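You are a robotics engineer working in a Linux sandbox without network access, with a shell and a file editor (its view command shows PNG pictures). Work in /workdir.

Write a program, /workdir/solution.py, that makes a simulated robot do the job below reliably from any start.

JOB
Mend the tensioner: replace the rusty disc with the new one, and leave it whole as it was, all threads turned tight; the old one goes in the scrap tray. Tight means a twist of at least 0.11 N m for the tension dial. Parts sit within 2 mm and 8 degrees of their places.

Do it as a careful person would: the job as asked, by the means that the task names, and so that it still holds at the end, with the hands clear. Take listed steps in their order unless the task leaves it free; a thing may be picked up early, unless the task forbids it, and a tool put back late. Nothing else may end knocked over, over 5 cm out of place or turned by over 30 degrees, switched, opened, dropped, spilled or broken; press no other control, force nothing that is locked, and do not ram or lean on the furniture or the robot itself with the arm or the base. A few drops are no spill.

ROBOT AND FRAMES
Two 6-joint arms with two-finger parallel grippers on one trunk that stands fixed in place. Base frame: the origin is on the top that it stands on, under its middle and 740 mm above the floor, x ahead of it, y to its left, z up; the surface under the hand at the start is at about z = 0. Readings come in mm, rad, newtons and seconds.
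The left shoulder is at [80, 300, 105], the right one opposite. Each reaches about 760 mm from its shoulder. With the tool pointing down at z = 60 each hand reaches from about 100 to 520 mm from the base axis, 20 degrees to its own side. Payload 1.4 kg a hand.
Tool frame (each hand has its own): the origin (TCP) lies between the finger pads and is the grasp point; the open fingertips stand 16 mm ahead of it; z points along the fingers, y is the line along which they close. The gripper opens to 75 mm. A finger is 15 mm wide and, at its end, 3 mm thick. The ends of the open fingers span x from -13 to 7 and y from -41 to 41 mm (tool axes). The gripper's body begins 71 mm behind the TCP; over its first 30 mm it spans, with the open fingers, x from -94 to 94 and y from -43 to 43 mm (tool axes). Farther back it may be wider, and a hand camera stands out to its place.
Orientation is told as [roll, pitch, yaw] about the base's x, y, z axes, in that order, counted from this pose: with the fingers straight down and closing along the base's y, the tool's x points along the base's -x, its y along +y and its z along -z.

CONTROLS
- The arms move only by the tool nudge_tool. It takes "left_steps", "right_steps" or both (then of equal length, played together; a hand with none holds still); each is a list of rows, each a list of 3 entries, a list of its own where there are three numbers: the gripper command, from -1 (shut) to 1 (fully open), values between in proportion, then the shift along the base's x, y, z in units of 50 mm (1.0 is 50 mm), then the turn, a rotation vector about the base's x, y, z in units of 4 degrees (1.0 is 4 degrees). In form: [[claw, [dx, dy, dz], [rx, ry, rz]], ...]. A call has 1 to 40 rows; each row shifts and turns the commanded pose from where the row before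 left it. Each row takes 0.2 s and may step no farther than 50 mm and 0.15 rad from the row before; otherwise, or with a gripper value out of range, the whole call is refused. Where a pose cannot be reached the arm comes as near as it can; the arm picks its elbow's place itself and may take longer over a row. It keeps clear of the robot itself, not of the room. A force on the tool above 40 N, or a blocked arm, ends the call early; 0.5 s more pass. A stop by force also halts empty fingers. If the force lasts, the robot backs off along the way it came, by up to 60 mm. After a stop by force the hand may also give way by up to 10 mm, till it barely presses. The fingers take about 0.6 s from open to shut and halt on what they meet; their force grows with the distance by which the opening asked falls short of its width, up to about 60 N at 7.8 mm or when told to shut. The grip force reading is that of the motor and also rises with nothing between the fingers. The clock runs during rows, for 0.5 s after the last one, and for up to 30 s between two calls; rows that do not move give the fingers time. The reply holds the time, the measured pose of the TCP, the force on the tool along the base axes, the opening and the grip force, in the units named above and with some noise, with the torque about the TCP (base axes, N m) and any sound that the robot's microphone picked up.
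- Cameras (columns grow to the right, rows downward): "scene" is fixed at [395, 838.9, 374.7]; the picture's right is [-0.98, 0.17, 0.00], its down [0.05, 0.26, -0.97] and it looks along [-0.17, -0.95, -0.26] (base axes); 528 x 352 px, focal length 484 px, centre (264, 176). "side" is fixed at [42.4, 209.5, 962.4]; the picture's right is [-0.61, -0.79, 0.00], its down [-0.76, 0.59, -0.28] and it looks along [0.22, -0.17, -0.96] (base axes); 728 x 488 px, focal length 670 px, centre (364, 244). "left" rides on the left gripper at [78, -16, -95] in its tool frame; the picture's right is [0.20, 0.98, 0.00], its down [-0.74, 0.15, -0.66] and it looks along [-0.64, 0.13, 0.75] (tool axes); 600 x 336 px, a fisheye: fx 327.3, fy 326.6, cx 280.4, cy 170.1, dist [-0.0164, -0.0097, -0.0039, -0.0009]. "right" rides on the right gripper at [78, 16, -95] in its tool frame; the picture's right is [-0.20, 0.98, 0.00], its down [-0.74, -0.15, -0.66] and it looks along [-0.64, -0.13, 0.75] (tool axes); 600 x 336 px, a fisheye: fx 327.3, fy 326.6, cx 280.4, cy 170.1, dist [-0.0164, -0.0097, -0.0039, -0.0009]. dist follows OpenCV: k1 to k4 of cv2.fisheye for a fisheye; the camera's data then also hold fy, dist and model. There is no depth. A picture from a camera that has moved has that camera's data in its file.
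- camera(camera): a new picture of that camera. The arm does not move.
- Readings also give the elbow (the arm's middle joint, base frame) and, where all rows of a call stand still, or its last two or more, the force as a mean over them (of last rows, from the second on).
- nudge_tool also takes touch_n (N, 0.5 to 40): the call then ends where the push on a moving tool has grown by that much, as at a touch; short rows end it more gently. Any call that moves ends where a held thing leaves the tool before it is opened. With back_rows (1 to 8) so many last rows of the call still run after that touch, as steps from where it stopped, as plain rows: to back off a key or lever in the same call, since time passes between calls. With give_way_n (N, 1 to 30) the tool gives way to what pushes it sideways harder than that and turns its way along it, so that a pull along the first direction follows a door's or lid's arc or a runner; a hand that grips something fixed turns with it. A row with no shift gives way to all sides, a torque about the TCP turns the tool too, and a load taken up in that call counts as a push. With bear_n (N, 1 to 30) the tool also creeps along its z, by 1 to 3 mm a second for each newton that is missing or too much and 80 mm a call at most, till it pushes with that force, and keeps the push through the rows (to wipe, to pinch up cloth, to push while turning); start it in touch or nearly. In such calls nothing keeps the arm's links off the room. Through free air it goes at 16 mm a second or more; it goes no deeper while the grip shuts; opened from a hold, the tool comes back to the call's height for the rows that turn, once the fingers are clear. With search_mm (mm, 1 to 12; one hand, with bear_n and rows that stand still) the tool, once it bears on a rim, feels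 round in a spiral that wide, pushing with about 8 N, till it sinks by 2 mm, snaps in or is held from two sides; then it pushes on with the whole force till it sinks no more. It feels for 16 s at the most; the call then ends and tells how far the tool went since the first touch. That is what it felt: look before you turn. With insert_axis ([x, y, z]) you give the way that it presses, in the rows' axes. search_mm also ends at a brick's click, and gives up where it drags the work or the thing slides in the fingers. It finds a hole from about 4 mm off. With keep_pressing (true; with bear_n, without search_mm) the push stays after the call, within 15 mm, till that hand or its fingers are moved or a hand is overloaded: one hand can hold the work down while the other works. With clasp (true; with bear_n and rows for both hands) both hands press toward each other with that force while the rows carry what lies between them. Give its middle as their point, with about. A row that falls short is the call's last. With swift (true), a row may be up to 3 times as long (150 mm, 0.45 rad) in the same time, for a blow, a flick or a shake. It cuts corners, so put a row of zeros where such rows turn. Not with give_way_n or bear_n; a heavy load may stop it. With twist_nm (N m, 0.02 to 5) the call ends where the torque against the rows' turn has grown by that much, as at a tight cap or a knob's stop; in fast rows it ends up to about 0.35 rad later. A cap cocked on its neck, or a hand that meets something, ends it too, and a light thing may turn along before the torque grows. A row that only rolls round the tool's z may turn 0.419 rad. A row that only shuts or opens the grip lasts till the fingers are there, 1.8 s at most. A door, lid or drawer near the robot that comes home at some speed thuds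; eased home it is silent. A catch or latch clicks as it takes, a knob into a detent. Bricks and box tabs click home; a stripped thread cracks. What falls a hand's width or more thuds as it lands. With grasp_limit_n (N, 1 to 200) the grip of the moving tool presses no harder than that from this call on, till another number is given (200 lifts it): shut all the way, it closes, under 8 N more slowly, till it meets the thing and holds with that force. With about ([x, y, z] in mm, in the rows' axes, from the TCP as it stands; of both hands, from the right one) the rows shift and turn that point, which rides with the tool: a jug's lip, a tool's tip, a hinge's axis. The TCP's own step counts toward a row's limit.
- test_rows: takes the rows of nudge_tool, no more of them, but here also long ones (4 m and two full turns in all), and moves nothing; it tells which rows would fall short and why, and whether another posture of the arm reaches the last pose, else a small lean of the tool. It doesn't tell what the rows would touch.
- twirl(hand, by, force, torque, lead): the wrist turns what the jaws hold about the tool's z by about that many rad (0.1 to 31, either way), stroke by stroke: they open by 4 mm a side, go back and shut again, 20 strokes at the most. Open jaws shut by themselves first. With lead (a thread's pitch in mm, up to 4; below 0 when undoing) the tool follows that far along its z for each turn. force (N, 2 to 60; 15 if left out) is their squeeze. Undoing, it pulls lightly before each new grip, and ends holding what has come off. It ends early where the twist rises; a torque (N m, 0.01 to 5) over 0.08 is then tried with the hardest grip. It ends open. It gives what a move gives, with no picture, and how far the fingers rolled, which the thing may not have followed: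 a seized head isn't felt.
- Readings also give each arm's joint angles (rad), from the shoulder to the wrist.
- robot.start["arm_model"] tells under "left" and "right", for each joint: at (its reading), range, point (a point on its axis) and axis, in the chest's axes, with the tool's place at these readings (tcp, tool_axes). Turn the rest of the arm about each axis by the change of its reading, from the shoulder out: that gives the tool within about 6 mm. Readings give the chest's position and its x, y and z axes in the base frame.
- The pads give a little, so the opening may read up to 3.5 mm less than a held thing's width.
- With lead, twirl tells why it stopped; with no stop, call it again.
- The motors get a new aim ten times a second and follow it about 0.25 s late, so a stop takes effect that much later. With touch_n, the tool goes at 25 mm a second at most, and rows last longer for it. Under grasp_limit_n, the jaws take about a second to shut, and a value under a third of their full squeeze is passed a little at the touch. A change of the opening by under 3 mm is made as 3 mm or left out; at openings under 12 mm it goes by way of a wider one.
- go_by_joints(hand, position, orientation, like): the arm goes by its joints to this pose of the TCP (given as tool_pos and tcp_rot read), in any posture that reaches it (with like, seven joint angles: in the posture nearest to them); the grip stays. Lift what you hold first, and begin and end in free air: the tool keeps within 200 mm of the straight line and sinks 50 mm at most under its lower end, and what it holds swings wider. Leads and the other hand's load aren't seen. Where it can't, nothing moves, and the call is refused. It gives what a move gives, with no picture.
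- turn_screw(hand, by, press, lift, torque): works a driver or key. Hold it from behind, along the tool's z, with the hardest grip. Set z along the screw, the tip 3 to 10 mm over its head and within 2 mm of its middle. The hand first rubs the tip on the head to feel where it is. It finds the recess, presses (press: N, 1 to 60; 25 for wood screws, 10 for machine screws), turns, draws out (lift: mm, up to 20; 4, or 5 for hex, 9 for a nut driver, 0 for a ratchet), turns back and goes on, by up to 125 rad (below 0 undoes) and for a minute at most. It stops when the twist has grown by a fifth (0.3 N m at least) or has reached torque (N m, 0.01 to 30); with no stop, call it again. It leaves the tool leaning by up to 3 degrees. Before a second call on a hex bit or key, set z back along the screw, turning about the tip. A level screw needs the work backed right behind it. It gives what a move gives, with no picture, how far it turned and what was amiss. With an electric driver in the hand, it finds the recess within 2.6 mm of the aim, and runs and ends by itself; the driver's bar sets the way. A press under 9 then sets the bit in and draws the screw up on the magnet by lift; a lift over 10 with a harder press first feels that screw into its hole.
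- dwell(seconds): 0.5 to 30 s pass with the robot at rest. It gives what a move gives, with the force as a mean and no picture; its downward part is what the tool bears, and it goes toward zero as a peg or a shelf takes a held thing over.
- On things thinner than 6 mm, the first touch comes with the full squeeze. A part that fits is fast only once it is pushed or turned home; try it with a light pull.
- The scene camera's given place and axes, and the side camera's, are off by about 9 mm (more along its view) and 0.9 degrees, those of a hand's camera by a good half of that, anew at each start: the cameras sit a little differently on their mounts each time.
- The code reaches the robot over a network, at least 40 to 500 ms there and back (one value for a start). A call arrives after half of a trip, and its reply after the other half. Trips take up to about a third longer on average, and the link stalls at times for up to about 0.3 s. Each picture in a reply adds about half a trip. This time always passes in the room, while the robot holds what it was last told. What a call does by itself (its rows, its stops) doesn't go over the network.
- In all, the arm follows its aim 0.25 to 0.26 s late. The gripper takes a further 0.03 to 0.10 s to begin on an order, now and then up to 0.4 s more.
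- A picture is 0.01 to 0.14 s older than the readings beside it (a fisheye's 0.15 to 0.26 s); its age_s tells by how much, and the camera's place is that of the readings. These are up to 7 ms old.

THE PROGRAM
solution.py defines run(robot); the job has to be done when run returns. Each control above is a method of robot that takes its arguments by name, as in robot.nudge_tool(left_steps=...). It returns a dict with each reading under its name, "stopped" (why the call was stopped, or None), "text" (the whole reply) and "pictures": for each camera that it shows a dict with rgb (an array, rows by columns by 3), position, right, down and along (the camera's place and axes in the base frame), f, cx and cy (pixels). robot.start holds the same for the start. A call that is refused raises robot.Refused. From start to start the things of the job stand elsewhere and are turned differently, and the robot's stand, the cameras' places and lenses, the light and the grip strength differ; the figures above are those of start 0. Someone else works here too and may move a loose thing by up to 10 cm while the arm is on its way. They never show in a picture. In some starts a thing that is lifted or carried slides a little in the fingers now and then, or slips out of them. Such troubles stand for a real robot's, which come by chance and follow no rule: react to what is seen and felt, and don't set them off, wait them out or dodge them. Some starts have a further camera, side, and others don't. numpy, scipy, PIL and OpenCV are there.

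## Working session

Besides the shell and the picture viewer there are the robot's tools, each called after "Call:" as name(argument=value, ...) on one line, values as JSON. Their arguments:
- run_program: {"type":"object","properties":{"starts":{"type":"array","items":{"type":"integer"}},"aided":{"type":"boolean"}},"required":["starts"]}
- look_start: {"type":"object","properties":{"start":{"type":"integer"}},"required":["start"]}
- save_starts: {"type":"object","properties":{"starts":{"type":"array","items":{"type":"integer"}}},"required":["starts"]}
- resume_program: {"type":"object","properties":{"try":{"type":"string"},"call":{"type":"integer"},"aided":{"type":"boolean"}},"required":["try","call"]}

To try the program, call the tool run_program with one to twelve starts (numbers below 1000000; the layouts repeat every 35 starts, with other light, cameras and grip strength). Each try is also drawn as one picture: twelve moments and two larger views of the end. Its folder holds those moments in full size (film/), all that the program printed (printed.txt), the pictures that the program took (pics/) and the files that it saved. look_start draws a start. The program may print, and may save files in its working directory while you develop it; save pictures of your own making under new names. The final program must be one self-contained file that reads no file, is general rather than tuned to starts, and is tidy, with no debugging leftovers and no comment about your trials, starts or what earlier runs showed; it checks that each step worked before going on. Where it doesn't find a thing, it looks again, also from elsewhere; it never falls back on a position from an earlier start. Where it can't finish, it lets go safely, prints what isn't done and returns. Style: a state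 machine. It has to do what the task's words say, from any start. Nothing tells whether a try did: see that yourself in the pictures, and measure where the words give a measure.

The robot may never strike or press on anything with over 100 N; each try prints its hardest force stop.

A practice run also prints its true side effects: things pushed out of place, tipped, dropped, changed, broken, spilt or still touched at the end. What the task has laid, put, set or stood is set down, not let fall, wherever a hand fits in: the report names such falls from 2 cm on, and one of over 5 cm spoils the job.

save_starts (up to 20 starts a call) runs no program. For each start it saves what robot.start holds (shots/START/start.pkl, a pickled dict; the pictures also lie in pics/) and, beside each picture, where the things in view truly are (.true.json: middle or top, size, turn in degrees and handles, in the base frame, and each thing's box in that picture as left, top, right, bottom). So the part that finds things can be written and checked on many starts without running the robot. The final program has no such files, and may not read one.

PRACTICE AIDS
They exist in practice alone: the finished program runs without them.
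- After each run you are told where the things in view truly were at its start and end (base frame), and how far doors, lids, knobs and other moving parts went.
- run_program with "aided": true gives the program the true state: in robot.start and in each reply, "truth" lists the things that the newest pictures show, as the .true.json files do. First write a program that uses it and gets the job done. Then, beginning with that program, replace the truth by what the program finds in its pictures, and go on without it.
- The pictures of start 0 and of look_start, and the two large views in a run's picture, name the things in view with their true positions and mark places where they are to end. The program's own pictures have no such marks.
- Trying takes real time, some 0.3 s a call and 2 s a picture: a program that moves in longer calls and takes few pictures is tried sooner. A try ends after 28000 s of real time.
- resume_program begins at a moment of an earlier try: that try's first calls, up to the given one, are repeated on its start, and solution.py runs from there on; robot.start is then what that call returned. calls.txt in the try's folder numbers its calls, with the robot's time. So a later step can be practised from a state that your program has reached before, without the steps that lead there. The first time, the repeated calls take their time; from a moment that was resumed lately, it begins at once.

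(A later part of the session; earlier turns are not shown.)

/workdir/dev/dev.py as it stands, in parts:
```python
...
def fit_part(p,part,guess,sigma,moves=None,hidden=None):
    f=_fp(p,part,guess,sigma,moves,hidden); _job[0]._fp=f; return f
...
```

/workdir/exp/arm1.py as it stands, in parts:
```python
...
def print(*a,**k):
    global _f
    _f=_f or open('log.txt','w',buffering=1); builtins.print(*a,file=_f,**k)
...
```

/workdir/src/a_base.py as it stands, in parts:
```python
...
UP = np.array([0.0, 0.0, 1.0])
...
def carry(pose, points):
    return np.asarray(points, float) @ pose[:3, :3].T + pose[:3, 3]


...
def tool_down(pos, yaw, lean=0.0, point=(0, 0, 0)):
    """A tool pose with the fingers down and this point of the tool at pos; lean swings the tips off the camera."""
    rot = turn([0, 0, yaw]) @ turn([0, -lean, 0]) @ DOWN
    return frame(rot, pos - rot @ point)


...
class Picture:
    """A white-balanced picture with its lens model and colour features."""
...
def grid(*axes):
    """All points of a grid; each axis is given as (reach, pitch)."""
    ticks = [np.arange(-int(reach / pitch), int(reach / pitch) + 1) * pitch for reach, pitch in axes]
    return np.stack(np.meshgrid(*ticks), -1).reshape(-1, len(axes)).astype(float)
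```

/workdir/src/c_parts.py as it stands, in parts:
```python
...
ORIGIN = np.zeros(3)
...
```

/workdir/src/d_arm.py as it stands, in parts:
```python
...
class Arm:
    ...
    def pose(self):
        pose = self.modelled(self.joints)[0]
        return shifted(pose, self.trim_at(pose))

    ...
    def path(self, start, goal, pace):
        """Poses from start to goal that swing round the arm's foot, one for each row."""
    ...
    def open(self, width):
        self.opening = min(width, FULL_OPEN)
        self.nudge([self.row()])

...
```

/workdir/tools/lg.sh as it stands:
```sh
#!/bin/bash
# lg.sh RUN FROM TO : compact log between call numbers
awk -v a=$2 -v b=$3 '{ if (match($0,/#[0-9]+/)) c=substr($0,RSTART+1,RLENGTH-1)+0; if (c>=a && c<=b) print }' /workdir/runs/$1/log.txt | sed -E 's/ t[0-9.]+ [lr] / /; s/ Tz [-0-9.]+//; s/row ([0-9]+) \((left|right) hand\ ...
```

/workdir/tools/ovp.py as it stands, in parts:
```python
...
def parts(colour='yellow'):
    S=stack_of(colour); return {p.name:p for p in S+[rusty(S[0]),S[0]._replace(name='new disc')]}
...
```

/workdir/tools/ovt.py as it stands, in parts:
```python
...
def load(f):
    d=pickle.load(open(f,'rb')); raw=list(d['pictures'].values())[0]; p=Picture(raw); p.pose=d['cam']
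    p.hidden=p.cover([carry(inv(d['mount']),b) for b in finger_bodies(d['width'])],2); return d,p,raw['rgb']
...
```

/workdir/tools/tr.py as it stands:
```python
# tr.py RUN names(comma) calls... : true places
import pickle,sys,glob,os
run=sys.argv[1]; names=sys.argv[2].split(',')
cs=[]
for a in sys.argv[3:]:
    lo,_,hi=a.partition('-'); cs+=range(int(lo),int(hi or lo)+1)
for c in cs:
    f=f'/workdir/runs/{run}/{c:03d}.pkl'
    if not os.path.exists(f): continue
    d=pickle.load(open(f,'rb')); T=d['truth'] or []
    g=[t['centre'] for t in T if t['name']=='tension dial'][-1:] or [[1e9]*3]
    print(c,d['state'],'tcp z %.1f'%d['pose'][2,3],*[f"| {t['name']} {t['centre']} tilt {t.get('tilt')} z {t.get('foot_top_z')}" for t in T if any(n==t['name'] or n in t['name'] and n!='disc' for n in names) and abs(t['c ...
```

```bash
cd /workdir && cat > tools/evslide.py <<'E'
import sys,glob; sys.path.insert(0,'/workdir/tools')
from ovp import *
N={'upper disc':'disc'}
P=parts()
for run in sys.argv[1:]:
    last=None; line=''
    for f in sorted(glob.glob(f'/workdir/runs/{run}/*.pkl')):
        d=pickle.load(open(f,'rb'))
        if not d['held']: last=None; continue
        d,p,rgb=load(f); n=d['held'][0]; part=P[n]
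        key=(n,d['state'] in('PUT_ON',))
        if key!=last: line+=f'\n{run[4:]} {n}:'; last=key; pt=d['held'][1]; first=True
        tool=d['pose']; g=tool@inv(tool_down(ORIGIN,0,d['held'][2],pt))
        q=Picture.__new__(Picture); vars(q).update(vars(p)); q.pose=inv(g)@p.pose
        if first and d['state']=='TAKE_OFF':
            fit=fit_part(q,part,np.eye(4),[2,2,.15,.03,.03]); pt=carry(inv(tool)@g,fit.pose[:3,3]); g=tool@inv(tool_down(ORIGIN,0,d['held'][2],pt)); q.pose=inv(g)@p.pose
        first=False
        fit=fit_part(q,part,np.eye(4),[0.5,1.5,3,.03,.15],grid((0,1),(0,1),(4,.5))-3*UP)
        c=[t for t in d['truth'] or [] if t['name']==N.get(n,n) and 'centre' in t]; tr=''
        if c:
            t=min(c,key=lambda t:np.linalg.norm(np.array(t['centre'])-d['pose'][:3,3]+[0,0,13]))
            tr=f"({tool[2,3]-t['centre'][2]+t['size'][2]/2-pt[2]:+.1f}/{min(t['tilt'],180-t['tilt'])})"
        line+=f" {f[-7:-4]}:x{fit.x[0]:+.1f} {-fit.x[2]:+.1f}/{np.degrees(fit.x[4]):.0f} s{fit.share:.1f}{tr}"
    print(line)
E
python3 tools/evslide.py 016_start7 016_start9 016_start12 014_start21 | cut -c1-420
```

```text
start7 tension dial: 085:x+0.1 +0.7/-0 s1.0(+0.1/0) 088:x+0.2 -0.0/-0 s1.0(-0.7/1)
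start7 spring collar: 105:x-0.0 -0.4/3 s0.7(-0.0/1) 109:x+0.3 +0.3/1 s0.8(+0.7/1)
start7 tension spring: 124:x+0.0 -0.8/1 s0.6(+0.0/0) 128:x+0.1 -1.2/-5 s1.0(-1.3/0)
start7 release collar: 143:x+0.1 +0.9/4 s0.6(-0.0/0) 147:x+0.2 -0.5/3 s1.0(+0.5/1)
start7 upper disc: 167:x+0.1 -0.6/-5 s0.9(+0.0/2) 171:x+0.5 -1.8/5 s1.0(+1.0/2)
start7 rusty disc: 190:x-0.0 -0.0/1 s0.8(-1.0/0) 194:x-0.1 +0.9/1 s1.0(+3.4/1) 197:x-0.1 -0.2/1 s1.0(+3.7/1)
start7 new disc: 228:x-0.1 +0.3/1 s0.8 230:x-0.1 -0.2/-0 s0.9 232:x-0.1 +0.3/-0 s0.9 234:x+0.0 -0.1/-1 s0.8
start7 upper disc: 247:x+0.1 +0.8/4 s0.9 249:x+0.2 +1.0/4 s0.9 251:x+0.2 +0.9/4 s0.9 253:x-0.0 +0.8/3 s0.8
start7 release collar: 266:x+0.1 +1.1/3 s1.0 268:x+0.1 +1.1/4 s1.0 270:x+0.1 +1.1/4 s1.0 272:x+0.0 +0.9/4 s0.7
start7 tension spring: 289:x+0.1 -1.1/-6 s1.0 291:x+0.1 -1.1/-6 s1.0 293:x+0.0 -0.5/-1 s0.6
start7 spring collar: 306:x+0.5 -0.1/-1 s1.0 308:x+0.4 -0.3/-1 s0.9 310:x+0.4 -0.2/-1 s1.0 312:x+0.4 -0.2/-0 s1.0 314:x+0.4 -0.2/0 s0.9 316:x+0.5 -0.1/-0 s1.0 318:x+0.0 -1.2/3 s0.8
start7 tension dial: 331:x-0.3 +0.1/1 s1.0 333:x-0.4 +0.1/1 s1.0 335:x-0.3 +0.2/-0 s1.0

start9 tension dial: 078:x+0.7 +0.4/1 s1.0(-0.3/0) 081:x+0.7 +0.5/1 s1.0(-0.1/0)
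start9 spring collar: 101:x+0.1 -0.8/1 s0.7(-0.0/0) 105:x+0.1 +0.3/2 s0.8(+0.1/0)
start9 tension spring: 118:x+0.0 -0.8/1 s0.6(-0.0/0) 122:x+0.1 -1.0/-5 s0.7(-0.7/0)
start9 release collar: 137:x+0.0 +0.8/4 s0.6(-0.0/0) 141:x+0.1 +0.4/3 s1.0(+0.8/1)
start9 upper disc: 158:x+0.1 +0.1/0 s0.8(-0.0/1) 162:x+0.2 +0.5/3 s1.0(+1.2/1)
start9 rusty disc: 179:x+0.1 +0.1/1 s0.8(-0.0/0) 183:x+0.1 -0.0/1 s1.0(+1.2/3) 186:x+0.0 +0.3/1 s0.9(+2.1/1)
start9 new disc: 204:x-0.1 +1.1/5 s0.7(-0.7/1) 206:x-0.0 +1.2/4 s0.7(+0.6/0) 208:x+0.0 +1.4/5 s0.7(+0.1/0) 210:x+0.0 +0.2/2 s0.6(-0.6/0)
start9 upper disc: 223:x+0.1 +0.4/3 s1.0(+0.4/1) 225:x+0.1 -0.5/-1 s0.9(+0.5/0) 227:x+0.1 +0.1/-1 s0.9(+1.1/0) 229:x+0.0 -0.5/-1 s0.9(+1.3/0) 231:x+0.0 +1.0/4 s0.9(+1.0/0) 233:x+0.0 +0.7/2 s0.9(+0.6/1)
start9 release collar: 246:x+0.1 +0.4/4 s1.0(+0.6/1) 248:x+0.2 +0.4/4 s1.0(+1.7/1) 250:x+0.1 +0.8/4 s0.7(+0.7/0)
start9 tension spring: 263:x+0.0 -0.6/-4 s0.9(-0.7/1) 265:x+0.0 -0.4/-2 s1.0(-0.9/1) 267:x+0.0 -0.5/-3 s1.0(-0.6/0) 269:x+0.0 -0.6/-1 s0.6(-1.0/0)
start9 spring collar: 286:x+0.3 +0.1/1 s0.9(+2.8/0) 288:x+0.2 -0.0/2 s0.9(+2.1/1) 290:x-0.0 +0.2/2 s0.7(+3.1/1) 292:x+0.1 -0.7/1 s0.7(+2.9/1) 294:x+0.1 -0.7/2 s0.6(+2.7/1) 296:x+0.1 -0.6/1 s0.7(+2.9/1) 298:x-0.0 -0.3/2 s0.8(+2.9/0) 300:x+0.1 +0.3/2 s0.7(+2.7/0) 302:x+0.0 +0.2/2 s0.6(+3.0/0) 304:x+0.0 +0.7/2 s0.6(+2.5/0)
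start9 spring collar: 323:x+0.3 -0.1/-6 s0.9(+0.3/10) 325:x+0.3 -0.1/-6 s0.9(+0.4/9) 327:x+0.3 -0.6/-6 s0.9(-0.3/9) 329:x+0.2 -0.2/-4 s0.8(+0.3/9) 331:x+0.3 -0.1/-4 s0.9(+0.2/9) 333:x+0.0 -1.4/-3 s0.8(-0.6/9) 335:x-0.0 -1.4/-3 s0.8(-0.7/9) 337:x-0.0 -0.4/-2 s0.8(-0.1/9) 339:x+0.2 -1.2/-4 s0.9(-0.6/9)
start9 tension dial: 352:x+0.0 -0.3/-0 s1.0(-0.9/0) 354:x-0.0 -0.2/-0 s1.0(+0.2/0) 356:x-0.1 -0.5/1 s1.0(-0.2/0)

start12 tension dial: 080:x+0.8 +0.2/0 s1.0(-0.5/1) 083:x+0.8 +0.1/0 s1.0(+1.3/0)
start12 spring collar: 100:x-0.0 +0.5/1 s0.9(-1.0/0) 104:x+0.1 +0.1/2 s0.8(+3.9/0)
start12 tension spring: 121:x+0.0 -0.5/-1 s0.7(-0.0/0) 125:x+0.2 -1.3/-8 s0.9(+0.9/1)
start12 release collar: 138:x+0.0 +0.6/2 s0.6(-0.0/0) 142:x+0.1 +0.7/3 s1.0(-0.7/1)
start12 upper disc: 155:x-0.1 +0.1/3 s0.7(+0.0/0) 159:x-0.5 -0.1/-3 s0.8(+0.8/2) 162:x+0.1 -0.6/2 s1.0(+1.4/1)

start21 tension dial: 082:x-0.1 -0.9/-1 s1.0(+0.6/0) 085:x+0.2 -0.6/-1 s1.0(+2.4/1)
start21 spring collar: 104:x+0.0 -0.3/1 s0.7(-0.0/0) 108:x+0.3 +0.6/1 s0.9(+0.4/1)
start21 tension spring: 128:x+0.1 -1.3/-5 s0.8(-0.0/1) 132:x+0.2 -1.9/-10 s1.0(+0.0/2)
start21 release collar: 147:x+0.0 +1.0/4 s0.6(-0.0/0) 151:x+0.2 -0.4/3 s1.0(-0.1/1)
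start21 upper disc: 170:x+0.0 +0.1/4 s0.7(+0.0/0) 174:x+0.3 -0.7/3 s1.0(+1.3/1)
start21 rusty disc: 187:x-0.1 +0.4/1 s0.8(+0.0/0) 191:x+0.0 +0.1/1 s1.0(-0.9/8) 194:x+0.0 +0.5/1 s0.9(-0.2/6)
start21 new disc: 213:x-0.0 -0.1/1 s0.7 215:x+0.0 +0.6/1 s0.7 217:x-0.1 +0.9/5 s0.6 219:x+0.0 +1.1/3 s0.6
start21 upper disc: 234:x+0.1 -0.3/-0 s0.8 236:x+0.2 +1.1/5 s1.0 238:x+0.2 +1.1/5 s0.9 240:x+0.2 +1.2/5 s0.9 242:x+0.2 +1.2/5 s0.9 244:x+0.1 +0.0/4 s0.8
start21 release collar: 268:x+0.2 -0.3/3 s1.0 270:x+0.2 +0.2/3 s1.0 272:x+0.1 +0.6/4 s1.0 274:x+0.0 +1.0/4 s0.6
start21 tension spring: 319:x+0.2 -1.8/-8 s1.0 321:x+0.2 -1.9/-9 s1.0 323:x+0.2 -1.8/-9 s1.0 325:x+0.2 -1.8/-8 s1.0 327:x+0.2 -2.1/-10 s1.0 329:x+0.2 -1.5/-5 s0.9
```

```bash
cd /workdir && sh tools/lg.sh 016_start9 99 112; sh tools/lg.sh 016_start9 272 292; python3 tools/tr.py 016_start9 "spring collar" 105-110 274-288; grep stands runs/016*/log.txt runs/014*/log.txt | cut -c6-
```

```text
 #99 n2 [297.1 124.8 107.3] tilt [-0.1 -0. ] F [0.3, -0.4, 0.5] w 38.1 tn=6.0 
 #100 n1 [297.6 124.5 108.9] tilt [0. -0.2] F [0.9, -0.6, -0.2] w 20.6 gl=28.0 
 #101 look tens 148 tcp-post [0.72 0.26 108.64] held 25/0.69 pt [0.35 0. 18.89] dz -0.02 tilt [0.4 0.7] rel [0.43 0.4 89.75]
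 #102 n5 [297.6 123.5 134.8] tilt [0.1 -0. ] F [0.3, -0.3, -0.6] w 20.6 
== PARK at call 102 spring collar
 stance [309.12 280.39 -0.43] [0. 0.]
 #104 n10 [310.3 279. 91. ] tilt [0.1 0.2] F [0.2, -0.1, 0.4] w 20.6 
 #105 look held 31/0.86 pt [0.39 0.14 18.89] dz -0.03 tilt [-1.2 0.9]
 bare [309.12 280.39 -0.43] True
 #106 n7 [307.7 280.2 29.5] tilt [0.1 -0.2] F [0.5, -0.8, -0.4] w 20.6 
 #107 n13 [307.5 280.7 18.5] tilt [-0.5 -0.2] F [0.3, -0.6, -0.6] w 20.6 tn=3.0 STOP8 
 #108 n1 [307.5 280.5 18.6] tilt [-0.5 -0.2] F [0.2, -0.1, -0.2] w 35.6 
 #109 n5 [309.5 281. 51.6] tilt [-0.5 0.1] F [0.3, -0.1, 0.3] w 35.6 
 stands [306.94 280.81 -0.38]
 #110 look
 find spring collar [306.94 280.81 -0.38] 10 -> [306.78 280.97 -0.45] (48, 0.92)
== TAKE_OFF at call 110 
 #111 n12 [295.4 122.7 143.4] tilt [0.4 -0.2] F [0.9, -1.1, 0.5] w 30.6 
 #112 look tens 142 tcp-post [-1.6 -1.35 144.21]
 #273 n11 [307.2 280.7 65. ] tilt [0. -0.1] F [0.6, 0.9, 0.3] w 42.4 
 #274 look
 find spring collar [306.94 280.81 -0.38] 25 -> [306.9 280.79 -0.47] (45, 0.87)
 #275 n6 [306.6 281. 22.5] tilt [-0.1 -0.1] F [0.0, -0.1, -0.5] w 42.4 
 #276 look
 find spring collar [306.9 280.79 -0.38] 8 -> [307.27 280.57 -0.49] (47, 0.9)
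 #277 n3 [309.4 280.7 16.8] tilt [-0. -0.1] F [-0.5, 0.5, 1.4] w 42.4 tn=6.0 
 #278 look
 find spring collar [307.27 280.57 -0.38] 8 -> [307.37 280.4 -0.5 ] (48, 0.92)
 #279 n2 [309.3 280.2 16.9] tilt [0. -0.1] F [1.1, -0.6, 2.5] w 42.4 tn=6.0 
 #280 look
 find spring collar [307.37 280.4 -0.38] 8 -> [307.41 279.9 -0.48] (49, 0.94)
 #281 n2 [308.9 279.9 17.1] tilt [0.4 0.5] F [0.8, 0.4, 0.8] w 42.3 tn=6.0 
 #282 look
 find spring collar [307.41 279.9 -0.38] 8 -> [307.15 279.92 -0.48] (49, 0.94)
 #283 n1 [308.6 279.5 16.9] tilt [0.6 0.2] F [1.2, 0.3, 2.4] w 20.6 gl=28.0 
 #284 n3 [305. 279.8 33.4] tilt [-0.2 0.2] F [-0.6, -0.7, 0.2] w 20.6 
== PUT_ON at call 284 spring collar
 #285 n12 [298.4 123.4 142. ] tilt [0.4 -0.2] F [-0.8, -0.1, -0.6] w 20.5 
 #286 look tens 144 tcp-post [0.89 -0.8 142.2 ] held 18/0.50 pt [1.64 0. 17.22] dz -0.02 tilt [0.3 0.1] rel [-0.32 0.11 124.97]
 #287 n3 [298.2 123.2 131.3] tilt [-0.2 0. ] F [-0.4, -0.5, 0.4] w 20.5 
 #288 look tens 142 tcp-post [1.28 -1.42 131.5 ] held 17/0.47 pt [1.64 0. 17.22] dz -0.03 tilt [0.4 0.4] rel [-0.06 -0.46 114.27]
 #289 n17 [298.5 123.4 110.3] tilt [-0.1 0. ] F [-0.5, -0.1, -0.6] w 20.5 tn=3.0 STOP14 
 #290 look tens 149 tcp-post [1.11 -0.9 110.11] held 25/0.69 pt [3.55 -0.63 17.22] dz -0.02 tilt [1.6 0.6] rel [-2.15 0.72 92.9 ]
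 #291 n7 [298.3 123.7 110.1] tilt [-0.1 0. ] F [0.1, -0.4, -0.1] w 20.5 tn=3.0 STOP4 
 #292 look tens 150 tcp-post [1.18 -0.9 110.11] held 24/0.67 pt [3.71 -0.78 17.22] dz -0.01 tilt [1.7 1. ] rel [-2.31 0.72 92.9 ]
105 PARK tcp z 91.0 | spring collar [319.0, 286.0, 76.0] tilt 0 z [72.0, 80.0]
110 PARK tcp z 51.6 | spring collar [316.0, 287.0, 4.0] tilt 0 z [0.0, 8.0]
274 PICK tcp z 65.0 | spring collar [316.0, 287.0, 4.0] tilt 0 z [0.0, 8.0]
276 PICK tcp z 22.5 | spring collar [316.0, 287.0, 4.0] tilt 0 z [0.0, 8.0]
278 PICK tcp z 16.8 | spring collar [316.0, 287.0, 4.0] tilt 0 z [0.0, 8.0]
280 PICK tcp z 16.9 | spring collar [316.0, 287.0, 4.0] tilt 0 z [0.0, 8.0]
282 PICK tcp z 17.1 | spring collar [316.0, 287.0, 4.0] tilt 0 z [0.0, 8.0]
286 PUT_ON tcp z 142.0 | spring collar [308.0, 132.0, 126.0] tilt 0 z [122.0, 130.0]
288 PUT_ON tcp z 131.3 | spring collar [309.0, 132.0, 116.0] tilt 1 z [111.0, 120.0]
016_start12/log.txt:    stands [159.15 141.42   0.74]
016_start12/log.txt:    stands [194.27 -13.26   2.33]
016_start12/log.txt:    stands [193.82 416.49   0.61]
016_start12/log.txt:    stands [277.79 439.24   0.88]
016_start12/log.txt:    stands [146.12 454.08   2.1 ]
016_start34/log.txt:    stands [256.9  345.67  -0.56]
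016_start34/log.txt:    stands [148.99 142.42   1.22]
016_start34/log.txt:    stands [305.09 381.88  -1.27]
016_start34/log.txt:    stands [220.13 395.37   0.05]
016_start34/log.txt:    stands [186.08  56.56   1.18]
016_start34/log.txt:    stands [299.65 -51.61   5.76]
016_start7/log.txt:    stands [283.17 236.5   -0.3 ]
016_start7/log.txt:    stands [197.8  177.25   0.63]
016_start7/log.txt:    stands [365.84 224.36  -1.11]
016_start7/log.txt:    stands [223.05 237.4    1.64]
016_start7/log.txt:    stands [152.08 142.17   1.69]
016_start7/log.txt:    stands [ 138.92 -104.2     8.84]
016_start9/log.txt:    stands [357.43 231.22  -0.43]
016_start9/log.txt:    stands [306.94 280.81  -0.38]
016_start9/log.txt:    stands [416.49 256.88  -0.25]
016_start9/log.txt:    stands [369.04 292.31   1.07]
016_start9/log.txt:    stands [235.04 305.8    1.06]
016_start9/log.txt:    stands [120.16 -88.88   6.14]
014_start21/log.txt:    stands [ 171.15 -129.96    2.9 ]
014_start21/log.txt:    stands [ 230.62 -214.12    0.64]
014_start21/log.txt:    stands [ 278.13 -262.05    0.42]
014_start21/log.txt:    stands [ 338.71 -285.57   -0.  ]
014_start21/log.txt:    stands [ 243.04 -309.61    1.53]
014_start21/log.txt:    stands [ 507.35 -270.34    7.26]
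```

```bash
cd /workdir && sed -i 's/x{fit.x\[0\]:+.1f} {-fit.x\[2\]:+.1f}/x{fit.pose[0,3]:+.1f} {-fit.pose[2,3]:+.1f}/' tools/evslide.py && python3 tools/evslide.py 016_start7 016_start9 016_start12 014_start21 | sed 's/ \([0-9][0-9][0-9]\):x[-+]0\.[0-3]/ |/g' | cut -c1-220
```

```text
start7 tension dial: | -0.3/-0 s1.0(+0.1/0) | -0.0/-0 s1.0(-0.7/1)
start7 spring collar: | +0.1/3 s0.7(-0.0/1) | +0.3/1 s0.8(+0.7/1)
start7 tension spring: | +0.2/1 s0.6(+0.0/0) | -0.7/-5 s1.0(-1.3/0)
start7 release collar: | +0.4/4 s0.6(-0.0/0) | +0.5/3 s1.0(+0.5/1)
start7 upper disc: | -1.1/-5 s0.9(+0.0/2) 171:x+0.5 -2.8/5 s1.0(+1.0/2)
start7 rusty disc: | -0.0/1 s0.8(-1.0/0) | -0.1/1 s1.0(+3.4/1) | -0.2/1 s1.0(+3.7/1)
start7 new disc: | +0.8/1 s0.8 | +0.8/-0 s0.9 | +0.8/-0 s0.9 | +0.9/-1 s0.8
start7 upper disc: | +0.3/4 s0.9 | +0.5/4 s0.9 | +0.4/4 s0.9 | +0.3/3 s0.8
start7 release collar: | +1.6/3 s1.0 | +1.6/4 s1.0 | +1.6/4 s1.0 | +1.4/4 s0.7
start7 tension spring: | -1.1/-6 s1.0 | -1.1/-6 s1.0 | -0.5/-1 s0.6
start7 spring collar: 306:x+0.5 +0.9/-1 s1.0 308:x+0.4 +0.7/-1 s0.9 310:x+0.4 +0.8/-1 s1.0 312:x+0.4 +0.8/-0 s1.0 314:x+0.4 +0.8/0 s0.9 316:x+0.5 +0.9/-0 s1.0 | +0.3/3 s0.8
start7 tension dial: | +0.1/1 s1.0 333:x-0.4 +0.1/1 s1.0 | +0.2/-0 s1.0

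start9 tension dial: 078:x+0.7 -0.6/1 s1.0(-0.3/0) 081:x+0.7 -0.5/1 s1.0(-0.1/0)
start9 spring collar: | +0.2/1 s0.7(-0.0/0) | +0.3/2 s0.8(+0.1/0)
start9 tension spring: | +0.2/1 s0.6(-0.0/0) | -0.5/-5 s0.7(-0.7/0)
start9 release collar: | +0.3/4 s0.6(-0.0/0) | +0.4/3 s1.0(+0.8/1)
start9 upper disc: | +0.1/0 s0.8(-0.0/1) | -0.5/3 s1.0(+1.2/1)
start9 rusty disc: | +0.1/1 s0.8(-0.0/0) | -0.0/1 s1.0(+1.2/3) | -0.2/1 s0.9(+2.1/1)
start9 new disc: | +2.1/5 s0.7(-0.7/1) | +2.2/4 s0.7(+0.6/0) | +2.4/5 s0.7(+0.1/0) | +0.2/2 s0.6(-0.6/0)
start9 upper disc: | +0.9/3 s1.0(+0.4/1) | +1.5/-1 s0.9(+0.5/0) | +1.6/-1 s0.9(+1.1/0) | +1.5/-1 s0.9(+1.3/0) | +0.5/4 s0.9(+1.0/0) | +0.7/2 s0.9(+0.6/1)
start9 release collar: | +0.4/4 s1.0(+0.6/1) | +0.4/4 s1.0(+1.7/1) | +0.3/4 s0.7(+0.7/0)
start9 tension spring: | +0.4/-4 s0.9(-0.7/1) | +0.6/-2 s1.0(-0.9/1) | +0.5/-3 s1.0(-0.6/0) | +0.9/-1 s0.6(-1.0/0)
start9 spring collar: | +3.6/1 s0.9(+2.8/0) | +3.5/2 s0.9(+2.1/1) | +3.2/2 s0.7(+3.1/1) | +3.3/1 s0.7(+2.9/1) | +3.3/2 s0.6(+2.7/1) | +3.4/1 s0.7(+2.9/1) | +3.2/2 s0.8(+2.9/0) | +3.3/2 s0.7(+2.7/0) | +3.2/2 s0.6(+3.0/0) 
start9 spring collar: | -0.1/-6 s0.9(+0.3/10) | -0.1/-6 s0.9(+0.4/9) | -0.1/-6 s0.9(-0.3/9) | -0.2/-4 s0.8(+0.3/9) | -0.1/-4 s0.9(+0.2/9) | -0.4/-3 s0.8(-0.6/9) | -0.4/-3 s0.8(-0.7/9) | -0.4/-2 s0.8(-0.1/9) | -0.2/-4 s0.
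start9 tension dial: | -0.3/-0 s1.0(-0.9/0) | -0.2/-0 s1.0(+0.2/0) | -0.0/1 s1.0(-0.2/0)

start12 tension dial: 080:x+0.8 -0.8/0 s1.0(-0.5/1) 083:x+0.8 -0.9/0 s1.0(+1.3/0)
start12 spring collar: | +0.0/1 s0.9(-1.0/0) | +0.1/2 s0.8(+3.9/0)
start12 tension spring: | +0.0/-1 s0.7(-0.0/0) | -0.8/-8 s0.9(+0.9/1)
start12 release collar: | +0.1/2 s0.6(-0.0/0) | +0.2/3 s1.0(-0.7/1)
start12 upper disc: | -0.4/3 s0.7(+0.0/0) 159:x-0.5 +2.9/-3 s0.8(+0.8/2) | -0.1/2 s1.0(+1.4/1)

start21 tension dial: | +0.6/-1 s1.0(+0.6/0) | +0.9/-1 s1.0(+2.4/1)
start21 spring collar: | +0.2/1 s0.7(-0.0/0) | +0.6/1 s0.9(+0.4/1)
start21 tension spring: | -0.3/-5 s0.8(-0.0/1) | -1.4/-10 s1.0(+0.0/2)
start21 release collar: | +0.5/4 s0.6(-0.0/0) | +0.6/3 s1.0(-0.1/1)
start21 upper disc: | +0.6/4 s0.7(+0.0/0) | +1.3/3 s1.0(+1.3/1)
start21 rusty disc: | -0.1/1 s0.8(+0.0/0) | +0.1/1 s1.0(-0.9/8) | -0.0/1 s0.9(-0.2/6)
start21 new disc: | +0.4/1 s0.7 | +0.1/1 s0.7 | +2.4/5 s0.6 | +3.1/3 s0.6
start21 upper disc: | -1.3/-0 s0.8 | +0.6/5 s1.0 | +0.6/5 s0.9 | +0.7/5 s0.9 | +0.7/5 s0.9 | +0.5/4 s0.8
start21 release collar: | +1.2/3 s1.0 | +1.2/3 s1.0 | +1.1/4 s1.0 | +1.0/4 s0.6
start21 tension spring: | -0.8/-8 s1.0 | -0.9/-9 s1.0 | -0.8/-9 s1.0 | -0.8/-8 s1.0 | -1.1/-10 s1.0 | -0.0/-5 s0.9
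```

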